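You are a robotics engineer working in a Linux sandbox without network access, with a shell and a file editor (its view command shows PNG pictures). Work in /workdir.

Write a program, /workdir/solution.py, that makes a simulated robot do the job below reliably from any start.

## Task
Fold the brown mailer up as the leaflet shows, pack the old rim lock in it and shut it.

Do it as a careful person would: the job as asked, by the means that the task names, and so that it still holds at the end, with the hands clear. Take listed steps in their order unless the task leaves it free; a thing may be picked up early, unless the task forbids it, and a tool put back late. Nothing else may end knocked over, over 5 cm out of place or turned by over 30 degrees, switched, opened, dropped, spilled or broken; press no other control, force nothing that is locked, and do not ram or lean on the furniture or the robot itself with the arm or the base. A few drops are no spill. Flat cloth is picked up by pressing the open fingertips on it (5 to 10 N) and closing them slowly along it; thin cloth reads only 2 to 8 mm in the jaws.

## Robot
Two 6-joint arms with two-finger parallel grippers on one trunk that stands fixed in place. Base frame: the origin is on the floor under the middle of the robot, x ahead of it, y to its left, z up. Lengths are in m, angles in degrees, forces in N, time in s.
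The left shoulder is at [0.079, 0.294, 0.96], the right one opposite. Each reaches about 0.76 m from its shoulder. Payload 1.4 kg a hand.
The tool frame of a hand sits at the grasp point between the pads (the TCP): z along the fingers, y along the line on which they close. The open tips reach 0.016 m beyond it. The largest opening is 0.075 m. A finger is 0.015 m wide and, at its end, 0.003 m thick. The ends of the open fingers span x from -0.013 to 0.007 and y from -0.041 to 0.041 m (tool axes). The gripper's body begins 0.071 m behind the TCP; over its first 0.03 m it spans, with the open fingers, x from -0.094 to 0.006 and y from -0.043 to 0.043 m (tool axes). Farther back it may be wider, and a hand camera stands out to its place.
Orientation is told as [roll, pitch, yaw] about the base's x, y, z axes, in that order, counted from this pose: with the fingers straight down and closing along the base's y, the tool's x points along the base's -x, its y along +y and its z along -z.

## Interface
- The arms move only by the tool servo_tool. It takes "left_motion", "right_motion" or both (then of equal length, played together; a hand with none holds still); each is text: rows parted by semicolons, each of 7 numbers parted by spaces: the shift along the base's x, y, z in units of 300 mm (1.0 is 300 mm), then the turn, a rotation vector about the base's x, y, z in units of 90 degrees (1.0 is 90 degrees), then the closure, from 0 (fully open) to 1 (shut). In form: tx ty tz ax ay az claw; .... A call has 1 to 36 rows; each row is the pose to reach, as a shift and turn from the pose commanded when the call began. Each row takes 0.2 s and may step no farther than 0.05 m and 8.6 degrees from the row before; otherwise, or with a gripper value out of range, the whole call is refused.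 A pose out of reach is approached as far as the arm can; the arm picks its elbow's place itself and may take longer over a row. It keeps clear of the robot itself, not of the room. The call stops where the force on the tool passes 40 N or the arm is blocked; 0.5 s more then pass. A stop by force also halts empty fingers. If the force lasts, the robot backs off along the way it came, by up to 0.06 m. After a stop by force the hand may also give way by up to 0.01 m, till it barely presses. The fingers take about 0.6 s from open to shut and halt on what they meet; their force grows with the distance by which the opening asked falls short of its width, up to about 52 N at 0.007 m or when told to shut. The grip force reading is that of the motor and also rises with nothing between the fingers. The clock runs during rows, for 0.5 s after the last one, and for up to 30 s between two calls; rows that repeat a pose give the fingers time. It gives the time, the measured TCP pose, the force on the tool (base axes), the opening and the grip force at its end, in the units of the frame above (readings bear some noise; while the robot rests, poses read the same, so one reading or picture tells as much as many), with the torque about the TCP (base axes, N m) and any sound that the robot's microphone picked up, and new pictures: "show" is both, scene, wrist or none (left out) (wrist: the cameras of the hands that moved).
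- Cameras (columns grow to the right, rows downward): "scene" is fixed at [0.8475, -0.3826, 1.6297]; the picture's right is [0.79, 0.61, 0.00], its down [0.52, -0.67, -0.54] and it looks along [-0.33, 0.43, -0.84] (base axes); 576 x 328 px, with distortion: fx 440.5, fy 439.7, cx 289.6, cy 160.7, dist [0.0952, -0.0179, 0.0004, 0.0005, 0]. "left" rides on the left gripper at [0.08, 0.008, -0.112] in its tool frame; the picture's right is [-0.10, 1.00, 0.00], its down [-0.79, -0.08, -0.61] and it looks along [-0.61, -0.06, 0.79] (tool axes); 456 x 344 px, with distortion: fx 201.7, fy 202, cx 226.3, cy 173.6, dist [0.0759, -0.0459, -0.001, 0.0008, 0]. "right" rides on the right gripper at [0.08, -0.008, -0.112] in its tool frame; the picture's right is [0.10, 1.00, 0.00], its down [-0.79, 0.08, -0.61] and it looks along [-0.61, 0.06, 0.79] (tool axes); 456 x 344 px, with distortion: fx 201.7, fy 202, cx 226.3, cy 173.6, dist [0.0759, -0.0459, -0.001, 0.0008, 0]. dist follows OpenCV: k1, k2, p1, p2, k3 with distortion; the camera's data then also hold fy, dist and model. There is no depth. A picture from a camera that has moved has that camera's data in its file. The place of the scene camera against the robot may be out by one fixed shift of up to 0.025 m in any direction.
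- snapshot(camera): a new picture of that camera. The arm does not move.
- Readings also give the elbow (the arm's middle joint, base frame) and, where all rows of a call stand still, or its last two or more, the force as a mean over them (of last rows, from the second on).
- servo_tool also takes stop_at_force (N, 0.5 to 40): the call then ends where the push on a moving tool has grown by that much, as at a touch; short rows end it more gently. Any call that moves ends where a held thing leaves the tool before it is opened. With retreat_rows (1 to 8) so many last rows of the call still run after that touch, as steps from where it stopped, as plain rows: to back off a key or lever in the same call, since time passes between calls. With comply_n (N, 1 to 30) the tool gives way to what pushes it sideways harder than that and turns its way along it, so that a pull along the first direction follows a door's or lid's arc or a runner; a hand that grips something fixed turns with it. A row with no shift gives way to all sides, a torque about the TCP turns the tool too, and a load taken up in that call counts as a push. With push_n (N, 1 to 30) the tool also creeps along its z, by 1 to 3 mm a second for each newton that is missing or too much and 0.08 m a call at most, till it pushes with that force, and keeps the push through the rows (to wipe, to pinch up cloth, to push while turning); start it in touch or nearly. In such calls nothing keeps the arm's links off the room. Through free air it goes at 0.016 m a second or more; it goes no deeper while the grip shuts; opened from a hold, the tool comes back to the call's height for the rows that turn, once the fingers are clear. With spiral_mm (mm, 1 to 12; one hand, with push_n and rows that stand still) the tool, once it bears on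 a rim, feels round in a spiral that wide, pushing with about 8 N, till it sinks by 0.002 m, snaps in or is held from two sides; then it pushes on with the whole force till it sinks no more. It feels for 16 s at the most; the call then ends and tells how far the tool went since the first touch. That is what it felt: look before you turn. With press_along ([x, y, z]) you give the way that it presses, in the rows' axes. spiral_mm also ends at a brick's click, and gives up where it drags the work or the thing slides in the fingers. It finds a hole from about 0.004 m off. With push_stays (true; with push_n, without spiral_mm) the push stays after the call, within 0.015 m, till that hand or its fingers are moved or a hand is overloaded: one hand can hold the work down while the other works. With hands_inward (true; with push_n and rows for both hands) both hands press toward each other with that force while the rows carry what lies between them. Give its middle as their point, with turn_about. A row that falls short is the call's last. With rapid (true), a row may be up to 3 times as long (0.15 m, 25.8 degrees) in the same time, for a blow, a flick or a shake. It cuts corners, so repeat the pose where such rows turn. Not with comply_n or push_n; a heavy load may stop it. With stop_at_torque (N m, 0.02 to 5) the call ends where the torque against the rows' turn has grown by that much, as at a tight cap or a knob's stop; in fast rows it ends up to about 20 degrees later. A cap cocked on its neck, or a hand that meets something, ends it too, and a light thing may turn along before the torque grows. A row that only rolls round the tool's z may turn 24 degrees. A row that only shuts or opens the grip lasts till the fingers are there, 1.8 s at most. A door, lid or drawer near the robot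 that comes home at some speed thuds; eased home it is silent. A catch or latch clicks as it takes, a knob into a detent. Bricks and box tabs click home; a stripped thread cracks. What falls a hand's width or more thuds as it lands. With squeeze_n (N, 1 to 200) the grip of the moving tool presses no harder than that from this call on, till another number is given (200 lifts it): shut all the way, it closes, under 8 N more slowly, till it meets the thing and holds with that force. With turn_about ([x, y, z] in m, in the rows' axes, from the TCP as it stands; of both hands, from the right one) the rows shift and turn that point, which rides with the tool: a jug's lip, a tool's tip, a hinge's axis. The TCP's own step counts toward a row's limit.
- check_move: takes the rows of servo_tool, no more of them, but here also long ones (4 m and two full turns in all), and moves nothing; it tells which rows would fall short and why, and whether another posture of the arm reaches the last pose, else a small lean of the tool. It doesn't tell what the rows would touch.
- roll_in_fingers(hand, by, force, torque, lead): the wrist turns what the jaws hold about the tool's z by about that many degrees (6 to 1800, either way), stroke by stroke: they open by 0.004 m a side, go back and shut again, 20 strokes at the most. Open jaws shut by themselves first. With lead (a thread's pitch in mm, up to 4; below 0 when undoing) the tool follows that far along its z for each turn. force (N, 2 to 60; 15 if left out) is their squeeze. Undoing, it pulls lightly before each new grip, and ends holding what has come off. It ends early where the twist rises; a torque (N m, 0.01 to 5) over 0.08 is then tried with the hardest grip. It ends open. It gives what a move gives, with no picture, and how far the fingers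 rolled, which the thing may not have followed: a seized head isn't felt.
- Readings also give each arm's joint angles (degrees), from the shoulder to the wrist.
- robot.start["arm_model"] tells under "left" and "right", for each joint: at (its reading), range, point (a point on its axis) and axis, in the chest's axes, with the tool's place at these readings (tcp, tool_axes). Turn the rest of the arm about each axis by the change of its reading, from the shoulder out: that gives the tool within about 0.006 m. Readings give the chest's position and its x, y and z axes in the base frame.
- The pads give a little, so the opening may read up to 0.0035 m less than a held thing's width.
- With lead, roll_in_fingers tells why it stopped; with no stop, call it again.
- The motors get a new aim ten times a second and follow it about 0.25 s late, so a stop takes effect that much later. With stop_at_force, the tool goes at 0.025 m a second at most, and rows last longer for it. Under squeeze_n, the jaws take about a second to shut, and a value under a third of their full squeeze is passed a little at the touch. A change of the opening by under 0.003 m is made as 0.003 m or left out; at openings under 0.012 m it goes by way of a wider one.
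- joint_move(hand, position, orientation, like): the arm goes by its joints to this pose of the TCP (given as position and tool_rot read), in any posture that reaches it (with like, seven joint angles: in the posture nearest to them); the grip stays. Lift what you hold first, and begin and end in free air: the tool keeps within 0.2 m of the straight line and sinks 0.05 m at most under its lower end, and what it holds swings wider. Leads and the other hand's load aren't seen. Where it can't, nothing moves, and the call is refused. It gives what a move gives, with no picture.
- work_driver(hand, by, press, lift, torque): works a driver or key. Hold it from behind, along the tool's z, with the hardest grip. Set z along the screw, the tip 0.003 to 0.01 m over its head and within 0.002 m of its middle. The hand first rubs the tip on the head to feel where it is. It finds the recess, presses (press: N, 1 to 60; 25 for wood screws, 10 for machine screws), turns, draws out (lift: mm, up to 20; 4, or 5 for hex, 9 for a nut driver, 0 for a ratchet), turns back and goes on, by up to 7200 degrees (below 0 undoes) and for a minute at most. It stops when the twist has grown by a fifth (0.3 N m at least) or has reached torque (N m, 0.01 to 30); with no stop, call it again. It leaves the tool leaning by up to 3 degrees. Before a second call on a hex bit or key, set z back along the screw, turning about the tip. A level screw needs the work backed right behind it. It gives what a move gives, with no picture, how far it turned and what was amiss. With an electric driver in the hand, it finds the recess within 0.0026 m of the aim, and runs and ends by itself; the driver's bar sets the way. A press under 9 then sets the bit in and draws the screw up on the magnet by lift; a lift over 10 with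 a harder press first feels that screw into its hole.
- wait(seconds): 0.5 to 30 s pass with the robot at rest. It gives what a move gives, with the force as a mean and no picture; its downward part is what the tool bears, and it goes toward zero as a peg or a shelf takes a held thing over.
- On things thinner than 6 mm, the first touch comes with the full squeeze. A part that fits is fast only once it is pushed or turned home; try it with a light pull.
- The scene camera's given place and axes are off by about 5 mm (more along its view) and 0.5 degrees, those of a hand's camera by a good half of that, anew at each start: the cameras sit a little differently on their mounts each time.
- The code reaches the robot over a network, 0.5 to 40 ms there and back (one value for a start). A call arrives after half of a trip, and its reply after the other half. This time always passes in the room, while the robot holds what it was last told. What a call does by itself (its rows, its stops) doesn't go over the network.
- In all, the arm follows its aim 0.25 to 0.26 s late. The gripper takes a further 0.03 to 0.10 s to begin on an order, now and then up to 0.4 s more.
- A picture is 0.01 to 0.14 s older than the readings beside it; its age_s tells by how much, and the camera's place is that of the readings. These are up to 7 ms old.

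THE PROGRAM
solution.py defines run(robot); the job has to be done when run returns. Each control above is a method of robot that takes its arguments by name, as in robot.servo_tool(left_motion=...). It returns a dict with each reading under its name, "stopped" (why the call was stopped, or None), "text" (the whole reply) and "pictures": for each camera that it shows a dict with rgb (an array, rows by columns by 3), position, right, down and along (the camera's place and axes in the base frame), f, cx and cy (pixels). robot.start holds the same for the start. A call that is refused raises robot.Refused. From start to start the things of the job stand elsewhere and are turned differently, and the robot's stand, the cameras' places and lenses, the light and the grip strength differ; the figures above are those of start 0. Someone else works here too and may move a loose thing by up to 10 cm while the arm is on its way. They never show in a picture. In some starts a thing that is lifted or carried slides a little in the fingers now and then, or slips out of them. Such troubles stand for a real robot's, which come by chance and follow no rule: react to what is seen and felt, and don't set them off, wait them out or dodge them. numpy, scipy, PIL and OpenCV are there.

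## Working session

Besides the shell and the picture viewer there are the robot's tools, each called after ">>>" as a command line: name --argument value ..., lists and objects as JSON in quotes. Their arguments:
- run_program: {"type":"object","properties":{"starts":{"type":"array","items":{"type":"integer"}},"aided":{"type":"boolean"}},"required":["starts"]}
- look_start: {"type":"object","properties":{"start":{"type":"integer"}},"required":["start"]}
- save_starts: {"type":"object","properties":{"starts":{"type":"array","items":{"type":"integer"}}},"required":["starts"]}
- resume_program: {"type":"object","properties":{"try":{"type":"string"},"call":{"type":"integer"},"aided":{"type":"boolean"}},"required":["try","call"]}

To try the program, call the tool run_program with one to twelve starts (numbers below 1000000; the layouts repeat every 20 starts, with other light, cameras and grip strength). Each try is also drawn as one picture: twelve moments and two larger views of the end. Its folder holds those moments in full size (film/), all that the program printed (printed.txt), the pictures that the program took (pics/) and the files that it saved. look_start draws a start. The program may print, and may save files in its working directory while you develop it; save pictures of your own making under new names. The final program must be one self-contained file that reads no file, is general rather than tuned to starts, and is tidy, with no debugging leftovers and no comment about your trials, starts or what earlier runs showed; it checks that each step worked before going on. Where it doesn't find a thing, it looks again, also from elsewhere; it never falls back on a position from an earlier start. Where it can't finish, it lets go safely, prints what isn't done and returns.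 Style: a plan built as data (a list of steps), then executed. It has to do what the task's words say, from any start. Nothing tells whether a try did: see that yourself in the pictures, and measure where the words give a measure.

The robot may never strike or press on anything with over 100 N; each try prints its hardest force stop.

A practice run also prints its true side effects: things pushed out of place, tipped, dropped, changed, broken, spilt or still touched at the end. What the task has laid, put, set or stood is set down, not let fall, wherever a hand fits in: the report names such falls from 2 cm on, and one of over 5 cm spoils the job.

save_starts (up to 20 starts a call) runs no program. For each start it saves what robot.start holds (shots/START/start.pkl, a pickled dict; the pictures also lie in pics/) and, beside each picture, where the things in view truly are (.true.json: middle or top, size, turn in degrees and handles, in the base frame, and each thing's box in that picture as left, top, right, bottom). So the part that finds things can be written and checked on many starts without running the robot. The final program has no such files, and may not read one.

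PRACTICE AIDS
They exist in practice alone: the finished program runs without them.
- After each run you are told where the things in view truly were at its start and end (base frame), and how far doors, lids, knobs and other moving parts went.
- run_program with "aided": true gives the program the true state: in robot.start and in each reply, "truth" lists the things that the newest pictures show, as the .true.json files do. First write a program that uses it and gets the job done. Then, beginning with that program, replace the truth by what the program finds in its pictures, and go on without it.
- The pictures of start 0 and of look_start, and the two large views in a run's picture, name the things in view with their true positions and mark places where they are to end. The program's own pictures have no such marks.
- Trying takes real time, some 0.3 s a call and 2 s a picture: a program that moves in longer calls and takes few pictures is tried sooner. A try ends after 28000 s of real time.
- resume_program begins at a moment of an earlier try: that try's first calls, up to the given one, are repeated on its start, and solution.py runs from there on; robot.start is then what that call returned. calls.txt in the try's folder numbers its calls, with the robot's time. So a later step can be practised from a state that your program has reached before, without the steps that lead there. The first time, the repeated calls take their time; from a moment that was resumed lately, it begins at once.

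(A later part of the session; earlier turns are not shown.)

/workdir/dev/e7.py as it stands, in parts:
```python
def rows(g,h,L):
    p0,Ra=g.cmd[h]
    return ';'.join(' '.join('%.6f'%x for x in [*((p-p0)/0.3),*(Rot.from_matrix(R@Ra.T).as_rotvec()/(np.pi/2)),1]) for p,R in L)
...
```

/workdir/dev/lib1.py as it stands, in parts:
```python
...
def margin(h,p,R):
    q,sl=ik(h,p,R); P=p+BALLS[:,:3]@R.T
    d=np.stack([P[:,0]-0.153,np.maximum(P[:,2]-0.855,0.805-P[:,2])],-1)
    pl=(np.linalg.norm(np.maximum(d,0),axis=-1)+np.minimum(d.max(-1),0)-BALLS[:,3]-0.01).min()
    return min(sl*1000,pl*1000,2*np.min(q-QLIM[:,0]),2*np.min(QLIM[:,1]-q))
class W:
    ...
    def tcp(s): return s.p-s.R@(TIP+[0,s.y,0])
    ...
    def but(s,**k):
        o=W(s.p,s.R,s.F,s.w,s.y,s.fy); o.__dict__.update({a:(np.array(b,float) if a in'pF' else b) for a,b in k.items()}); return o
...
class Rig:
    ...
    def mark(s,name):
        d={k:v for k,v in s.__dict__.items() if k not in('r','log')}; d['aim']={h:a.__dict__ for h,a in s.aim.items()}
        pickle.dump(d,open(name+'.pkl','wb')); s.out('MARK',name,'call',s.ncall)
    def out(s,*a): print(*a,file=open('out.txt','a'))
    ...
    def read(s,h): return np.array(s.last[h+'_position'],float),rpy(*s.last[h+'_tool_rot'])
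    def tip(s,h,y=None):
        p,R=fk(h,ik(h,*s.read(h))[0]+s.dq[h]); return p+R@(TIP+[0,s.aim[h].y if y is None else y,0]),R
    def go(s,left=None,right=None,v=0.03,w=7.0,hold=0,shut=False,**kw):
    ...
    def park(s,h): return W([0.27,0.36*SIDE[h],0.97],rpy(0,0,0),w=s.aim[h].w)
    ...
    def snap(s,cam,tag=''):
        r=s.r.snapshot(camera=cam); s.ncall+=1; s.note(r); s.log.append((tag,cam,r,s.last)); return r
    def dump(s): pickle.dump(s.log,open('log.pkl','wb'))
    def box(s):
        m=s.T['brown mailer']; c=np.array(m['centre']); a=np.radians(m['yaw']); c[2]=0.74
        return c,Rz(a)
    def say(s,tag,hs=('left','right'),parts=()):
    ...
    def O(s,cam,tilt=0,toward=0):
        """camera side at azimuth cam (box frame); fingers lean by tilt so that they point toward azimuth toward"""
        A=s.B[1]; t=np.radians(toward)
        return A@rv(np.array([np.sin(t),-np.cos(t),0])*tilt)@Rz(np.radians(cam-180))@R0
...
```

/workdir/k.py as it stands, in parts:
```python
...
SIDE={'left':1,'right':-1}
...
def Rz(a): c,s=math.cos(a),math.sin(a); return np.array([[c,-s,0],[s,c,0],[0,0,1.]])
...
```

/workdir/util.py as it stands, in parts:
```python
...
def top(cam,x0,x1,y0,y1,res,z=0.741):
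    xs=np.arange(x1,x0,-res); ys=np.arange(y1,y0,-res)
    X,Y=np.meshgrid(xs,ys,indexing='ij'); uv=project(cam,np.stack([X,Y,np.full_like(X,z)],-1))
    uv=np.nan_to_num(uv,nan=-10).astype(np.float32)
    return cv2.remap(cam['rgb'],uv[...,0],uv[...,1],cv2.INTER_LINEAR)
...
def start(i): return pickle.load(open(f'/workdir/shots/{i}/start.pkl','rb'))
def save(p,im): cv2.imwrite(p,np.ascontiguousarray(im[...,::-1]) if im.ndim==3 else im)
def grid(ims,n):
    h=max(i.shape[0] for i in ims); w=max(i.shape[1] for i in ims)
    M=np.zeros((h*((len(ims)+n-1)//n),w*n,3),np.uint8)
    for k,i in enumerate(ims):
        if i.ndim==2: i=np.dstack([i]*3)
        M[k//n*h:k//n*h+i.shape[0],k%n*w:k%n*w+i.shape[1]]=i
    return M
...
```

```bash
cd /workdir; ls; ls runs | tail -5; cat mk.sh; cat show.py; cat dev/base.py dev/kin.py
```

```text
avg.npy
cal3.pkl
dev
k.py
mk.sh
pics
poses.pkl
runs
shots
show.py
solution.py
start0
t1.py
t2.py
t3.py
t4.py
t5.py
t6.py
t7.py
t8.py
util.py
v
021_start3
022_start3
023_start3
024_start3
025_start3
#!/bin/bash
cd /workdir; cat dev/base.py dev/kin.py dev/lib1.py dev/$1.py > solution.py
import sys,glob
from util import *
d=sorted(glob.glob('runs/*'))[-1] if len(sys.argv)<2 or sys.argv[1]=='-' else glob.glob('runs/%s*'%sys.argv[1])[0]
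print(d); print(open(d+'/out.txt').read())
L=[x for x in pickle.load(open(d+'/log.pkl','rb')) if x[0]!='move']
ims=[]
for t,c,r,l in L:
    im=r['pictures'][c]['rgb']; im=np.clip((im/255.)**0.8*255,0,255).astype(np.uint8)
    if c=='scene': im=im[:,60:516].copy()
    cv2.putText(im,'%s %.0f'%(t,l['time']),(3,14),0,0.5,(0,255,255),1); ims.append(im)
if ims: save('v/a.png',grid(ims[-16:],4 if len(ims)>6 else 3))
import time, math, pickle, json
import numpy as np, cv2
from scipy.spatial.transform import Rotation as Rot
R0=np.diag([-1.,1.,-1.])
def rpy(r,p,y): return Rot.from_euler('xyz',[r,p,y],degrees=True).as_matrix()@R0
def rv(v): return Rot.from_rotvec(np.radians(v)).as_matrix()
def unit(v):
    v=np.asarray(v,float); return v/np.linalg.norm(v)
def frame(z,y):
    z=unit(z); y=np.asarray(y,float); y=unit(y-z*(y@z)); return np.column_stack([np.cross(y,z),y,z])
SIDE={'left':1,'right':-1}
QLIM=np.array([[-148,173],[-88,118],[2,175],[-88,88],[2,178],[-118,118]],float)
def Rz(a): c,s=math.cos(a),math.sin(a); return np.array([[c,-s,0],[s,c,0],[0,0,1.]])
def Ry(a): c,s=math.cos(a),math.sin(a); return np.array([[c,0,s],[0,1.,0],[-s,0,c]])
def Rx(a): c,s=math.cos(a),math.sin(a); return np.array([[1.,0,0],[0,c,-s],[0,s,c]])
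L1,L2,L3,A2=0.2639,0.2523,0.074,math.radians(13.77)
WR=np.array([-0.0442,0,-0.1662])
def chain(h,q):
    s=SIDE[h]; q=np.radians(q); A=Rz(-s*q[0]); b=np.array([0.06,0.3*s,0.96])
    p2=b+A@[0.02,0,0]; p3=p2+A@Ry(q[1])@[0,0,L1]; p4=p3+A@Ry(q[1]+q[2]-A2)@[0,0,L2]
    B=A@Ry(q[1]+q[2]+q[3]); W=p4+B@[0,0,L3]
    C=B@Rx(-s*(q[4]-np.pi/2)); R=C@Rz(-s*q[5])
    return W-R@WR,R,np.array([b,p2,p3,p4,W,W]),np.array([[0,0,-s],A[:,1],A[:,1],A[:,1],-s*B[:,0],-s*C[:,2]])
def fk(h,q): return chain(h,q)[:2]
def ik(h,p,R):
    s=SIDE[h]; W=p+R@WR-[0.06,0.3*s,0.96]; az=math.atan2(W[1],W[0]); M=Rz(-az)@R
    pit=math.atan2(M[0,2],M[2,2])%(2*np.pi); N=Ry(-pit)@M
    a5=math.atan2(-N[1,2],N[2,2]); K=Rx(-a5)@N; a6=math.atan2(K[1,0],K[0,0])
    r=math.hypot(W[0],W[1])-0.02-L3*math.sin(pit); z=W[2]-L3*math.cos(pit); d=math.hypot(r,z)
    c=(d*d-L1*L1-L2*L2)/(2*L1*L2); e=math.acos(max(-1,min(1,c)))
    q2=math.atan2(r,z)-math.atan2(L2*math.sin(e),L1+L2*math.cos(e)); q3=e+A2
    return np.degrees([-s*az,q2,q3,pit-q2-q3,np.pi/2-s*a5,-s*a6]),L1+L2-d
def joints(r,h): return np.delete(np.array(r[h+'_joint angles'],float),2)
```

```bash
cd /workdir; cat dev/lib1.py; cat dev/e9.py; cat util.py
```

```text
TIP=np.array([0.0005,0,0.0155]); OPEN=0.075
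KP=np.array([80,80,80,10,10,10.]); FRIC=np.array([0.25,0.7,0.43,0.4,0.4,0.35])
BALLS=np.array([[0,0,0,.012],[-.022,0,-.065,.04],[-.065,0,-.08,.035],[-.05,0,-.112,.04],[-.044,0,-.174,.035],[.085,0,-.123,.02],[0,.04,-.075,.01],[0,-.04,-.075,.01]])
def margin(h,p,R):
    q,sl=ik(h,p,R); P=p+BALLS[:,:3]@R.T
    d=np.stack([P[:,0]-0.153,np.maximum(P[:,2]-0.855,0.805-P[:,2])],-1)
    pl=(np.linalg.norm(np.maximum(d,0),axis=-1)+np.minimum(d.max(-1),0)-BALLS[:,3]-0.01).min()
    return min(sl*1000,pl*1000,2*np.min(q-QLIM[:,0]),2*np.min(QLIM[:,1]-q))
class W:
    """waypoint: point y (tool y offset) of the fingertip line at p; force F acts at tool y offset fy; opening w"""
    def __init__(s,p,R,F=(0,0,0),w=0.,y=0.,fy=None):
        s.p=np.array(p,float); s.R=R; s.F=np.array(F,float); s.w=w; s.y=y; s.fy=y if fy is None else fy
    def tcp(s): return s.p-s.R@(TIP+[0,s.y,0])
    def at(s,y): return W(s.p+s.R[:,1]*(y-s.y),s.R,s.F,s.w,y,s.fy)
    def but(s,**k):
        o=W(s.p,s.R,s.F,s.w,s.y,s.fy); o.__dict__.update({a:(np.array(b,float) if a in'pF' else b) for a,b in k.items()}); return o
def mix(a,b,t):
    d=Rot.from_matrix(b.R@a.R.T).as_rotvec(); L=lambda x,y:x+(y-x)*t
    return W(L(a.p,b.p),Rot.from_rotvec(d*t).as_matrix()@a.R,L(a.F,b.F),L(a.w,b.w),L(a.y,b.y),L(a.fy,b.fy))
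DQ={3:{'left':np.array([-0.15,-0.07,0.31,0.34,1.18,-2.29]),'right':np.array([0.45,-0.09,0.5,-0.48,1.61,-2.25])}}
class Rig:
    def __init__(s,robot,state=None):
        s.r=robot; s.last=robot.start; s.log=[]; s.ncall=0; s.T={}
        s.cmd={h:s.read(h) for h in SIDE}; s.dq=DQ[3]
        s.dirn={h:np.zeros(6) for h in SIDE}
        s.aim={h:W(*s.tip(h,0),w=OPEN) for h in SIDE}
        if state:
            s.__dict__.update(pickle.load(open(state,'rb'))); s.aim={h:W(**a) for h,a in s.aim.items()}
        s.note(s.last)
    def mark(s,name):
        d={k:v for k,v in s.__dict__.items() if k not in('r','log')}; d['aim']={h:a.__dict__ for h,a in s.aim.items()}
        pickle.dump(d,open(name+'.pkl','wb')); s.out('MARK',name,'call',s.ncall)
    def out(s,*a): print(*a,file=open('out.txt','a'))
    def note(s,r):
        for t in r.get('truth',[]): s.T[t['name'].replace('brown mailer ','')]=t
    def read(s,h): return np.array(s.last[h+'_position'],float),rpy(*s.last[h+'_tool_rot'])
    def tip(s,h,y=None):
        p,R=fk(h,ik(h,*s.read(h))[0]+s.dq[h]); return p+R@(TIP+[0,s.aim[h].y if y is None else y,0]),R
    def go(s,left=None,right=None,v=0.03,w=7.0,hold=0,shut=False,**kw):
        paths={h:[s.aim[h]]+([t] if isinstance(t,W) else list(t)) for h,t in (('left',left),('right',right)) if t is not None}
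        rows={h:[] for h in paths}
        for k in range(max(len(p) for p in paths.values())-1):
            seg={h:(P[min(k,len(P)-1)],P[min(k+1,len(P)-1)]) for h,P in paths.items()}
            n=max(max(1,math.ceil(np.linalg.norm(b.tcp()-a.tcp())/v+np.linalg.norm(b.F-a.F)/4-0.05),math.ceil(np.linalg.norm(a.F)*abs(b.fy-b.y-a.fy+a.y)/0.3+abs(b.fy-a.fy)*np.linalg.norm(a.F)/0.3),math.ceil(np.degrees(Rot.from_matrix(b.R@a.R.T).magnitude())/w+np.linalg.norm(b.F-a.F)/4-0.05)) for a,b in seg.values())
            for h,(a,b) in seg.items(): rows[h]+=[mix(a,b,i/n) for i in range(1,n+1)]
        for h in rows:
            for a in rows[h]:
                if margin(h,a.tcp(),a.R)<-8: s.dump(); raise RuntimeError('REACH %s %s %.3f %.0f'%(h,np.round(ik(h,a.tcp(),a.R)[0]),ik(h,a.tcp(),a.R)[1],margin(h,a.tcp(),a.R)))
        for h in rows:
            rows[h]+=[rows[h][-1]]*hold; q0=ik(h,s.aim[h].tcp(),s.aim[h].R)[0]; s.aim[h]=rows[h][-1]; out=[]
            for a in rows[h]:
                q,sl=ik(h,a.tcp(),a.R)
                s.dirn[h]=np.clip(s.dirn[h]+(q-q0)/0.2,-1,1); q0=q
                _,_,pts,ax=chain(h,q); tau=np.cross(ax,a.at(a.fy).p-pts)@a.F
                out.append((*fk(h,q-s.dq[h]+FRIC*s.dirn[h]+np.degrees(tau/KP)),1. if shut==h else min(1,max(0,1-a.w/OPEN))))
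            rows[h]=out
        N=len(next(iter(rows.values())))
        for a in range(0,N,36):
            args=dict(kw)
            if a+36<N: args.pop('show',None)
            for h in rows:
                p0,Ra=s.cmd[h]
                args[h+'_motion']=';'.join(' '.join('%.6f'%x for x in [*((p-p0)/0.3),*(Rot.from_matrix(R@Ra.T).as_rotvec()/(np.pi/2)),c]) for p,R,c in rows[h][a:a+36])
                s.cmd[h]=rows[h][a:a+36][-1][:2]
            s.last=s.r.servo_tool(**args); s.ncall+=1; s.note(s.last)
            s.log.append(('move',list(rows),dict(s.cmd),{k:v for k,v in s.last.items() if k!='pictures'},dict(s.dirn)))
            if s.last['stopped']:
                s.out('STOPPED',s.last['stopped'])
                for h in SIDE: s.cmd[h]=s.read(h); s.aim[h]=W(*s.tip(h),w=s.aim[h].w,y=s.aim[h].y)
                break
        return s.last
    def park(s,h): return W([0.27,0.36*SIDE[h],0.97],rpy(0,0,0),w=s.aim[h].w)
    def settle(s,h,tol=0.004):
        for k in range(5):
            if np.linalg.norm(s.tip(h)[0]-s.aim[h].p)<tol: return
            s.go(**{h:s.aim[h]},hold=1)
        s.out('UNSETTLED',h,np.round(s.tip(h)[0]-s.aim[h].p,3))
    def force(s,h):
        q=ik(h,*s.read(h))[0]; tau=np.radians(ik(h,*s.cmd[h])[0]-q-FRIC*s.dirn[h])*KP
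        _,_,pts,ax=chain(h,q+s.dq[h]); J=np.cross(ax,s.tip(h,s.aim[h].fy)[0]-pts); W=1/(np.radians(FRIC)*KP)
        return np.linalg.lstsq(J*W[:,None],tau*W,rcond=None)[0]
    def snap(s,cam,tag=''):
        r=s.r.snapshot(camera=cam); s.ncall+=1; s.note(r); s.log.append((tag,cam,r,s.last)); return r
    def dump(s): pickle.dump(s.log,open('log.pkl','wb'))
    def box(s):
        m=s.T['brown mailer']; c=np.array(m['centre']); a=np.radians(m['yaw']); c[2]=0.74
        return c,Rz(a)
    def say(s,tag,hs=('left','right'),parts=()):
        c,A=s.B; m=s.T['brown mailer']; f=lambda x,n=0:'('+' '.join('%.*f'%(n,y) for y in x)+')'
        out='%s t=%.0f box%s %.0f/%s'%(tag,s.last['time'],f(A.T@(m['centre']-c)*1000),m['yaw'],m['tilt'])
        for h in hs:
            p,R=s.tip(h); a=s.aim[h]
            out+=' |%s %s e%s r%s F%s w%.0f/%.0f'%(h[0],f(A.T@(p-c)*1000),f(A.T@(p-a.p)*1000),f(A.T@Rot.from_matrix(R@a.R.T).as_rotvec(degrees=True)),f(A.T@s.force(h)),s.last[h+'_width']*1000,s.last[h+'_grip_force'])
        now={t['name'].replace('brown mailer ',''):t for t in s.last.get('truth',[])}
        out+=' '+' '.join('%s=%.0f'%(''.join(w[0] for w in k.split()),t['now']) for k,t in sorted(now.items()) if abs(t.get('now',0))>=1)
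        for line in s.last['text'].split('\n'):
            if 'sound' in line or 'click' in line or 'hear' in line: out+=' '+line
        s.out(out)
    def P(s,u,v,z): c,A=s.B; return c+A@np.array([u,v,z])/1000
    def O(s,cam,tilt=0,toward=0):
        """camera side at azimuth cam (box frame); fingers lean by tilt so that they point toward azimuth toward"""
        A=s.B[1]; t=np.radians(toward)
        return A@rv(np.array([np.sin(t),-np.cos(t),0])*tilt)@Rz(np.radians(cam-180))@R0
    def F(s,u,v,z): return s.B[1]@np.array([u,v,z],float)
def bite(g,h,e,phi,L,cam,parts,S=14,f=22,a0=-5,k0=-0.3,tw=0,S0=5,top=30):
        g.B=g.box(); P,O,F=g.P,g.O,g.F; n=np.array([np.cos(np.radians(phi)),np.sin(np.radians(phi))])
        R=lambda a:O(cam,a,phi)@Ry(np.radians(tw)); sg=-np.sign(R(0)[:,1]@F(*n,0)); dz=6*abs(np.sin(np.radians(tw)))
        def at(a,w,d,z=3,f=0,k=1): return W(P(*(np.array(e)-n*d),z+dz),R(a),F(0,0,-f),w/1000,sg*w/2000,sg*w/2000*k)
        go=lambda x,**k: g.go(**{h:x},**k); ang=lambda:round(sum(g.T[p]['now'] for p in parts))
        go([at(a0,75,72,70),at(a0,75,72,12)],squeeze_n=200); g.settle(h)
        go([at(a0,75,72),at(a0,75,72,f=f,k=k0)],v=0.008)
        go(at(a0,66,66,f=f,k=k0),shut=h,squeeze_n=S0 or S,hold=3); g.say('%s S%d k%.1f tw%d a%d'%(parts[0],S,k0,tw,a0),[h])
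        w=g.last[h+'_width']*1000+3; go(at(-2,w,w,f=f,k=0.9),shut=h,squeeze_n=S); o=[ang()]
        for a in range(2,top+1,4):
            go(at(a,w,w,f=f,k=1.3),shut=h,w=3); o.append((ang(),round(g.last[h+'_width']*1000)))
            if o[-1][0]<5: break
        g.say(str(o),[h])
        go([at(a,75,w,f=5),at(0,75,w,z=70)],squeeze_n=200); g.out('  rest',ang())
def run(robot):
    g=Rig(robot)
    try:
        g.go(right=g.park('right'))
        for a in ((('left',(-28,-97),-90,47.5,180,['front wall'])),('left',(-190,25),180,47,90,['left inner wall','left wall top'],8,16),('left',(0,236),90,43,180,['tuck flap']),('left',(-116,158),180,39,90,['left lid wing'],8,16)):
            try: bite(g,*a)
            except RuntimeError as e: g.out(e)
    finally: g.dump()
import numpy as np, cv2, pickle, json
def project(cam,P):
    P=np.asarray(P,float); d=P-np.asarray(cam['position'])
    x=d@np.asarray(cam['right']); y=d@np.asarray(cam['down']); z=d@np.asarray(cam['along'])
    zz=np.where(z>1e-4,z,np.nan); x=x/zz;y=y/zz
    k1,k2,p1,p2,k3=cam['dist']; r2=x*x+y*y; r2c=np.minimum(r2,2.2)
    g=1+k1*r2c+k2*r2c**2+k3*r2c**3
    xd=x*g+2*p1*x*y+p2*(r2+2*x*x); yd=y*g+p1*(r2+2*y*y)+2*p2*x*y
    return np.stack([cam['f']*xd+cam['cx'],cam['fy']*yd+cam['cy']],-1)
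def top(cam,x0,x1,y0,y1,res,z=0.741):
    xs=np.arange(x1,x0,-res); ys=np.arange(y1,y0,-res)
    X,Y=np.meshgrid(xs,ys,indexing='ij'); uv=project(cam,np.stack([X,Y,np.full_like(X,z)],-1))
    uv=np.nan_to_num(uv,nan=-10).astype(np.float32)
    return cv2.remap(cam['rgb'],uv[...,0],uv[...,1],cv2.INTER_LINEAR)
def truth(i):
    T={}
    for c in ['scene','left','right']:
        for t in json.load(open(f'/workdir/shots/{i}/pics/000_{c}.true.json'))['things']: T[t['name']]=t
    return T
def start(i): return pickle.load(open(f'/workdir/shots/{i}/start.pkl','rb'))
def save(p,im): cv2.imwrite(p,np.ascontiguousarray(im[...,::-1]) if im.ndim==3 else im)
def grid(ims,n):
    h=max(i.shape[0] for i in ims); w=max(i.shape[1] for i in ims)
    M=np.zeros((h*((len(ims)+n-1)//n),w*n,3),np.uint8)
    for k,i in enumerate(ims):
        if i.ndim==2: i=np.dstack([i]*3)
        M[k//n*h:k//n*h+i.shape[0],k%n*w:k%n*w+i.shape[1]]=i
    return M
def boxtop(cam,c,yaw,u0=-0.22,u1=0.22,v0=-0.13,v1=0.26,res=0.0005,z=0.743):
    a=np.radians(yaw); U,V=np.meshgrid(np.arange(u0,u1,res),np.arange(v1,v0,-res))
    P=np.stack([c[0]+U*np.cos(a)-V*np.sin(a),c[1]+U*np.sin(a)+V*np.cos(a),np.full_like(U,z)],-1)
    uv=np.nan_to_num(project(cam,P),nan=-10).astype(np.float32)
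    return cv2.remap(cam['rgb'],uv[...,0],uv[...,1],cv2.INTER_CUBIC)
```

View /workdir/start0/pics/000_scene.png

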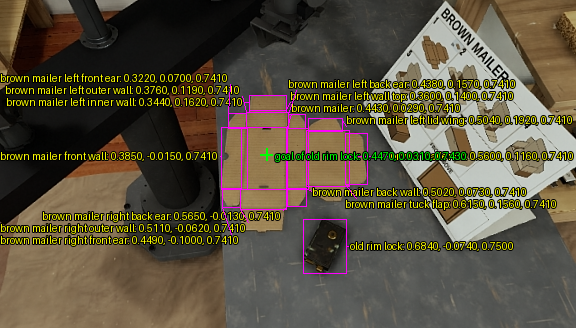

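```bash
cd /workdir; ls v pics start0/pics; python3 -c "
import json
t=json.load(open('shots/3/pics/000_scene.true.json'))
for x in t['things']: print(x)
"; cat runs/025_start3/out.txt | head -30
```

```text
pics:

start0/pics:
000_left.json
000_left.png
000_right.json
000_right.png
000_scene.json
000_scene.png

v:
a.png
b.png
m0.png
m1.png
{'name': 'brown mailer', 'centre': [0.392, -0.008, 0.741], 'size': [0.176, 0.099, 0.003], 'yaw': -16.0, 'tilt': 0, 'foot_top_z': [0.74, 0.743], 'box': [243, 145, 326, 219]}
{'name': 'old rim lock', 'centre': [0.588, -0.172, 0.75], 'size': [0.105, 0.056, 0.02], 'yaw': 35.0, 'tilt': 0, 'foot_top_z': [0.74, 0.76], 'box': [293, 269, 348, 304]}
{'name': 'brown mailer inside', 'top': [0.393, -0.004, 0.743], 'size': [0.132, 0.072], 'yaw': -16.0}
{'name': 'brown mailer front wall', 'centre': [0.373, -0.078, 0.741], 'moves': 'turns', 'axis': [-0.96, 0.27, 0.0], 'pivot': [0.379, -0.055, 0.741], 'now': 0.0, 'shut_open': [90.0, 0.0], 'box': [228, 169, 291, 232]}
{'name': 'brown mailer left back ear', 'centre': [0.31, 0.09, 0.741], 'handles': [[0.293, 0.091, 0.741]], 'moves': 'turns', 'axis': [0.27, 0.96, 0.0], 'pivot': [0.331, 0.087, 0.741], 'now': 0.0, 'shut_open': [90.0, 0.0], 'box': [265, 128, 289, 145]}
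{'name': 'brown mailer left inner wall', 'centre': [0.232, 0.037, 0.741], 'handles': [[0.217, 0.042, 0.741]], 'moves': 'turns', 'axis': [0.27, 0.96, 0.0], 'pivot': [0.255, 0.031, 0.741], 'now': 0.0, 'shut_open': [90.0, 0.0]}
{'name': 'brown mailer left wall top', 'centre': [0.258, 0.03, 0.741], 'moves': 'turns', 'axis': [0.27, 0.96, 0.0], 'pivot': [0.261, 0.029, 0.741], 'now': -0.0, 'shut_open': [90.0, 0.0]}
{'name': 'brown mailer left outer wall', 'centre': [0.284, 0.023, 0.741], 'moves': 'turns', 'axis': [0.27, 0.96, 0.0], 'pivot': [0.307, 0.016, 0.741], 'now': -0.0, 'shut_open': [90.0, 0.0], 'box': [248, 133, 274, 163]}
{'name': 'brown mailer left front ear', 'centre': [0.271, -0.048, 0.741], 'handles': [[0.256, -0.04, 0.741]], 'moves': 'turns', 'axis': [0.27, 0.96, 0.0], 'pivot': [0.291, -0.056, 0.741], 'now': -0.0, 'shut_open': [90.0, 0.0]}
{'name': 'brown mailer right front ear', 'centre': [0.475, -0.106, 0.741], 'handles': [[0.492, -0.106, 0.741]], 'moves': 'turns', 'axis': [-0.27, -0.96, 0.0], 'pivot': [0.454, -0.102, 0.741], 'now': -0.0, 'shut_open': [90.0, 0.0], 'box': [275, 219, 304, 242]}
{'name': 'brown mailer left lid wing', 'centre': [0.341, 0.159, 0.741], 'handles': [[0.331, 0.173, 0.741]], 'moves': 'turns', 'axis': [0.27, 0.96, 0.0], 'pivot': [0.357, 0.152, 0.741], 'now': 0.0, 'shut_open': [90.0, 0.0], 'box': [290, 112, 317, 136]}
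{'name': 'brown mailer back wall', 'centre': [0.412, 0.063, 0.741], 'moves': 'turns', 'axis': [0.96, -0.27, 0.0], 'pivot': [0.406, 0.04, 0.741], 'now': -0.0, 'shut_open': [90.0, 0.0], 'box': [275, 135, 340, 191]}
{'name': 'brown mailer lid', 'centre': [0.432, 0.132, 0.741], 'moves': 'turns', 'axis': [0.96, -0.27, 0.0], 'pivot': [0.419, 0.086, 0.741], 'now': -0.0, 'shut_open': [90.0, 0.0], 'box': [292, 117, 366, 177]}
{'name': 'brown mailer right outer wall', 'centre': [0.501, -0.038, 0.741], 'moves': 'turns', 'axis': [-0.27, -0.96, 0.0], 'pivot': [0.477, -0.031, 0.741], 'now': -0.0, 'shut_open': [90.0, 0.0], 'box': [292, 193, 341, 235]}
{'name': 'brown mailer right wall top', 'centre': [0.527, -0.045, 0.741], 'moves': 'turns', 'axis': [-0.27, -0.96, 0.0], 'pivot': [0.524, -0.044, 0.741], 'now': 0.0, 'shut_open': [90.0, 0.0], 'box': [309, 207, 342, 236]}
{'name': 'brown mailer tuck flap', 'centre': [0.45, 0.198, 0.741], 'handles': [[0.454, 0.21, 0.741]], 'moves': 'turns', 'axis': [0.96, -0.27, 0.0], 'pivot': [0.445, 0.178, 0.741], 'now': -0.0, 'shut_open': [90.0, 0.0], 'box': [321, 112, 373, 153]}
front wall S14 k-0.3 tw0 a-5 t=8 box(0 0 2) -16/0 |l (-27 -40 1) e(1 -9 -2) r(-2 0 -0) F(0 1 -22) w53/0 
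STOPPED stopped in row 2 (left hand): the held thing left the tool; the commanded pose is now the measured one
[1, (6, 49), (10, 49), (14, 49), (18, 49), (20, 45), (4, 11)] t=18 box(1 -3 2) -16/0 |l (-30 -37 -2) e(0 0 0) r(0 0 0) F(-0 -0 -1) w11/0 fw=4
  rest 4
UNSETTLED left [0.002 0.002 0.049]
left inner wall S8 k-0.3 tw0 a-5 t=30 box(0 0 2) -15/0 |l (-121 26 61) e(3 1 58) r(-1 -2 -1) F(8 -0 -47) w56/0 fw=4
[0, (0, 11)] t=33 box(0 0 2) -15/0 |l (-138 25 61) e(-8 0 58) r(-1 1 -1) F(10 1 -43) w11/0 fw=4
  rest 0
UNSETTLED left [ 0.02  -0.007  0.079]
tuck flap S14 k-0.3 tw0 a-5 t=47 box(0 0 2) -15/0 |l (-1 168 29) e(-1 -2 26) r(6 2 -1) F(-0 1 -46) w57/0 
[0, (0, 15)] t=50 box(0 0 2) -15/0 |l (-0 187 33) e(-0 11 30) r(10 2 -1) F(0 -2 -42) w15/0 
  rest 0
UNSETTLED left [ 0.019 -0.011  0.087]
left lid wing S8 k-0.3 tw0 a-5 t=64 box(0 0 2) -15/0 |l (-57 148 59) e(-7 -10 56) r(-3 -0 -1) F(10 5 -48) w52/0 fw=4
[0, (0, 5)] t=67 box(0 0 2) -15/0 |l (-79 149 57) e(-19 -9 54) r(-3 2 -0) F(10 5 -45) w5/0 fw=4
  rest 0
```

```bash
cd /workdir; cat > t9.py <<'E'
from util import *
ims=[]
for i in range(20):
    s=start(i); c=s['pictures']['scene']; res=0.0032
    im=top(c,0.0,0.9,-0.45,0.75,res,0.74); im=np.clip((im/255.)**0.75*255,0,255).astype(np.uint8)
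    f=lambda x,y:(int((0.75-y)/res),int((0.9-x)/res))
    for y in(0.3,-0.3): cv2.circle(im,f(0.06,y),int(0.62/res),(0,255,255) if y>0 else (255,255,0),1)
    cv2.line(im,f(0.153,0.75),f(0.153,-0.45),(255,0,0),1)
    cv2.putText(im,str(i),(3,16),0,0.6,(0,255,0),2); ims.append(im)
save('v/a.png',grid(ims,5))
E
python3 t9.py
```

```text
(no output)
```

View /workdir/v/a.png

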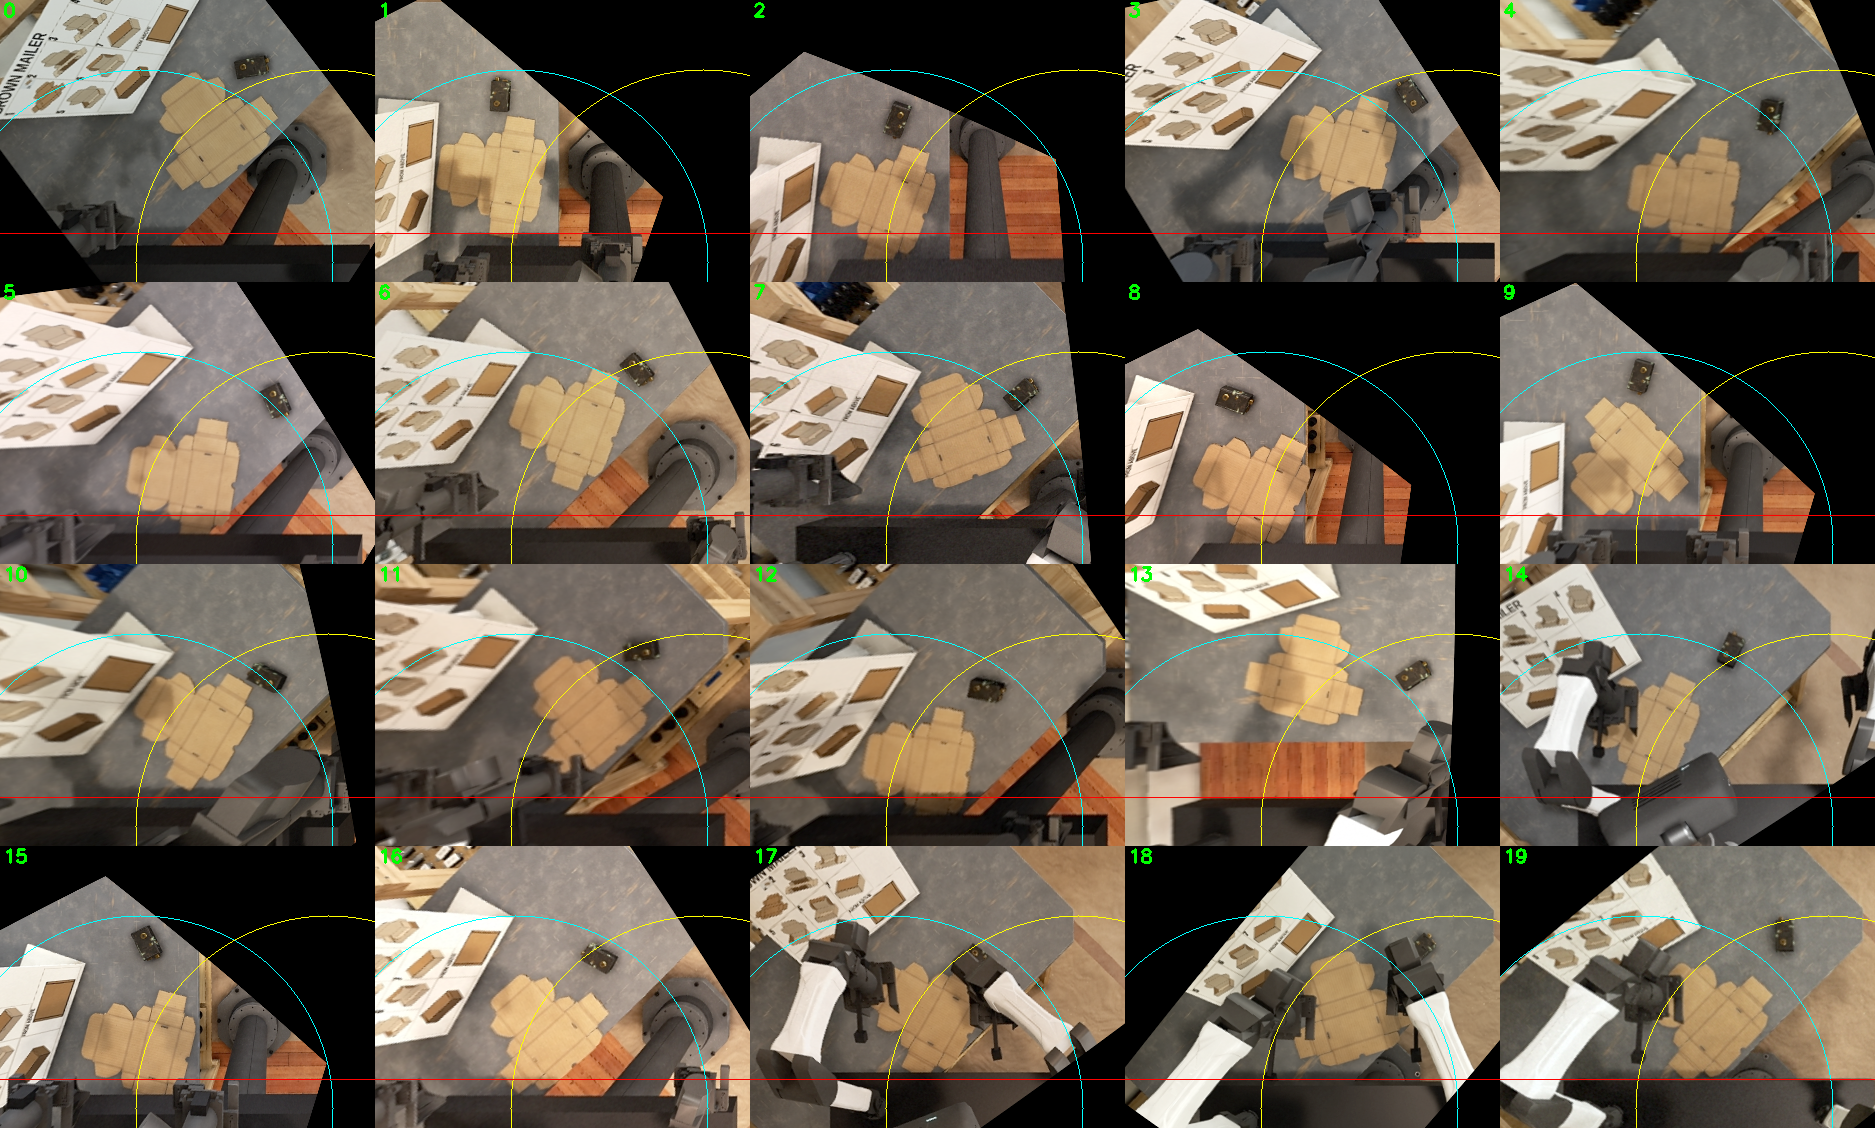

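```bash
cd /workdir; cat dev/e6.py | head -40; python3 - <<'E'
import pickle
L=pickle.load(open('runs/025_start3/log.pkl','rb'))
for x in L:
    if x[0]=='move':
        ks=[k for k in x[3] if 'reach' in k]
        if ks: print(ks,x[3][ks[0]],x[3]['stopped']); print(list(x[3].keys())); break
E
```

```text
def run(robot):
    g=Rig(robot); g.B=g.box(); P,O,F=g.P,g.O,g.F
    try:
        Rr=O(-90,25,180); Rl=O(-90,8,0); V=-25
        g.go(right=(P(0,0,100),Rr),left=(P(-170,V,100),Rl),claw={'right':1,'left':0})
        g.go(right=(P(-10,0,20),Rr),left=(P(-202,V,20),Rl),off={'left':[0,-0.0375*np.sign(Rl[:,1]@g.B[1][:,0]),0]}); g.say('above')
        g.go(right=[(P(-10,0,2),Rr),(P(-10,0,2),Rr,F(0,0,-12))],v=0.008); g.say('hold'); g.snap('left','a')
        def arc(a,f,ft,r=101,R=Rl):
            c,s=np.cos(np.radians(a)),np.sin(np.radians(a)); return P(-88.2-r*c,V,r*s),R,F(f*c+ft*s,0,-f*s+ft*c)
        f=4
        g.go(left=[(P(-199,V,-1),Rl),(P(-197,V,-1),Rl,F(0,0,-2))],v=0.005); g.say('down',['left'])
        g.go(left=[(P(-189,V,-1),Rl,F(f,0,-2))],v=0.005); g.say('in',['left']); g.mark('m1')
        for a,ft in ((0,0),(2,0.5),(4,1),(6,1),(9,1),(12,1),(16,1),(20,1),(25,1),(30,1)):
            g.go(left=arc(a,f,ft),v=0.003); g.say('arc%d %d'%(a,ft),['left'])
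            if np.linalg.norm(g.tip('left')[0]-g.aim['left'][0])>0.02: break
        g.snap('left','a')
        g.go(left=(P(-215,V,50),Rl),v=0.01,hold=3); g.say('off'); g.snap('scene','a')
        g.mark('m2')
    finally: g.dump()
['left hand out of reach, approached as far as the arm can'] row 14 (row 14: the arm would meet the robot's body; short by 0.027 m and 1.0 degrees) None
['stopped', 'text', 'time', 'left_position', 'left_tool_rot', 'left_wrist_force', 'left_ft_torque', 'left_width', 'left_grip_force', 'left_joint angles', 'left_elbow', 'left hand out of reach, approached as far as the arm can', 'right_position', 'right_tool_rot', 'right_wrist_force', 'right_ft_torque', 'right_width', 'right_grip_force', 'right_joint angles', 'right_elbow', "left joints allow a turn about the tool's z of", 'chest position', 'chest axes', 'truth']
```

```bash
cd /workdir; python3 - <<'E'
s=open('dev/lib1.py').read()
s=s.replace("""            if s.last['stopped']:
                s.out('STOPPED'""","""            far=[k+str(x) for k,x in s.last.items() if 'out of reach' in k]
            if far: s.dump(); raise RuntimeError('CLIPPED %s'%far)
            if s.last['stopped']:
                s.out('STOPPED'""")
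s=s.replace("""        for h in rows:
            rows[h]+=[rows[h][-1]]*hold;""","""        n=len(next(iter(rows.values())))
        cl=min(apart(*[(a.tcp(),a.R) for a in (rows[h][i] if h in rows else s.aim[h] for h in SIDE)]) for i in range(n))
        if cl<0: s.out('  CLOSE %.0f'%cl)
        for h in rows:
            rows[h]+=[rows[h][-1]]*hold;""")
s=s.replace("class W:","""HAND=np.array([[0,0,.005,.008],[-.01,0,-.025,.022],[-.022,0,-.065,.04],[-.065,0,-.08,.035],[-.05,0,-.112,.045],[-.044,0,-.166,.088],[.085,0,-.123,.028],[.04,0,-.12,.025],[0,.045,-.085,.018],[0,-.045,-.085,.018]])
def apart(l,r):
    a,b=[p+HAND[:,:3]@R.T for p,R in(l,r)]
    return 1000*(np.linalg.norm(a[:,None]-b,axis=-1)-HAND[:,3][:,None]-HAND[:,3]).min()
class W:""",1)
s+='''    def drag(s,h,x,y,yaw,cam=None,f=4):
        for k in range(3):
            s.B=s.box(); c,A=s.B; d=np.array([x,y,0.74])-c; da=(yaw-s.T['brown mailer']['yaw']+180)%360-180
            if np.linalg.norm(d)<0.006 and abs(da)<2.5: break
            if k==0:
                best=max((min(margin(h,c+d*t,Rz(np.radians(da*t))@s.O(cam,tl,to)) for t in(0,.5,1))-tl*2,cam,tl,to) for cam in range(0,360,15) for tl,to in((0,0),(15,cam+180),(30,cam+180)))
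                R=s.O(*best[1:]); a=W(s.P(0,0,3),R,w=OPEN)
                s.go(**{h:[a.but(p=s.P(0,0,120)),a.but(p=s.P(0,0,15))]}); s.go(**{h:[a,a.but(F=[0,0,-f])]},v=0.008)
            a=s.aim[h]; s.go(**{h:a.but(p=a.p+d,R=Rz(np.radians(da))@a.R)},v=0.015,w=5)
        p,R=s.tip(h); a=W(p,R,w=OPEN); s.go(**{h:[a,a.but(p=p+[0,0,0.02]),a.but(p=p+[0,0,0.1])]},v=0.02); s.B=s.box(); s.out('drag',s.T['brown mailer']['centre'],s.T['brown mailer']['yaw'])
    def ang(s,*parts): return round(sum(s.T[p]['now'] for p in parts))
    def hold(s,h,u,v,R,f=18,z=90):
        a=W(s.P(u,v,3),R); s.go(**{h:[a.but(p=s.P(u,v,z)),a.but(p=s.P(u,v,15))]}); s.go(**{h:[a,a.but(F=[0,0,-f])]},v=0.008)
    def lift(s,h,z=0.09):
        a=s.aim[h].but(F=[0,0,0]); s.go(**{h:[a,a.but(p=a.p+[0,0,z])]})
'''
open('dev/lib1.py','w').write(s)
E
cat > dev/e10.py <<'E'
def pry(g,h,c,phi,L,R,parts,Pn,y=0,w=0,M=0.11,top=60,dn=5,x=0):
    P,F=g.P,g.F; n=np.array([np.cos(np.radians(phi)),np.sin(np.radians(phi))]); go=lambda a,**k:g.go(**{h:a},**k)
    def at(r,a,fh=0,fz=0,dz=0):
        return W(P(*(np.array(c)+n*(x+r*np.cos(np.radians(a)))),r*np.sin(np.radians(a))+dz),R,F(*(-n*fh),fz),w,y)
    go([at(L+14,0,dz=70),at(L+14,0,dz=12)]); go([at(L+12,0),at(L+12,0,fz=-dn)],v=0.006); go([at(L,0,fz=-dn),at(L,0,Pn,-dn)],v=0.005); g.say('in '+parts[0],[h]); o=[]
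    for a in (0,3,6,10,15,20,26,33,41,50,60):
        ar=np.radians(a); fh=min(Pn,M/(L/1000)/max(np.sin(ar),1e-3)); fz=max(0,(M/(L/1000)-fh*np.sin(ar))/np.cos(ar))
        go(at(L,a,fh,fz),v=0.004); o.append((a,g.ang(*parts)))
        if np.linalg.norm(g.tip(h)[0]-g.aim[h].p)>0.025: break
    g.say(str(o),[h]); g.snap(h,parts[0])
    go([at(L+25,a,dz=5),at(L+25,a,dz=70)]); g.out('  rest',g.ang(*parts))
def run(robot):
    g=Rig(robot); P,O,F=g.P,g.O,g.F
    try:
        g.go(right=g.park('right')); g.drag('left',0.40,0.05,-55); g.go(left=g.park('left')); g.snap('scene'); g.mark('m1')
        g.hold('right',-30,-20,O(-90,30,180),22)
        sg=lambda R,phi:np.sign(R[:,1]@F(np.cos(np.radians(phi)),np.sin(np.radians(phi)),0))
        R=O(-90,8,0); pry(g,'left',(-88.2,-25),180,102,R,['left outer wall','left wall top','left inner wall'],9,sg(R,180)*OPEN/2,OPEN)
        R=O(180,8,90); pry(g,'left',(-55,-49.5),-90,47.5,R,['front wall'],11,sg(R,-90)*OPEN/2,OPEN,0.19)
        g.go(left=g.park('left')); g.lift('right'); g.go(right=g.park('right')); g.B=g.box()
        g.hold('left',30,-20,O(-90,35,0),22)
        R=O(-90,12,180); pry(g,'right',(88.2,-25),0,102,R,['right outer wall','right wall top','right inner wall'],7,x=3)
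    except RuntimeError as e: g.out(e)
    finally: g.dump()
E
./mk.sh e10
```

```text
(no output)
```

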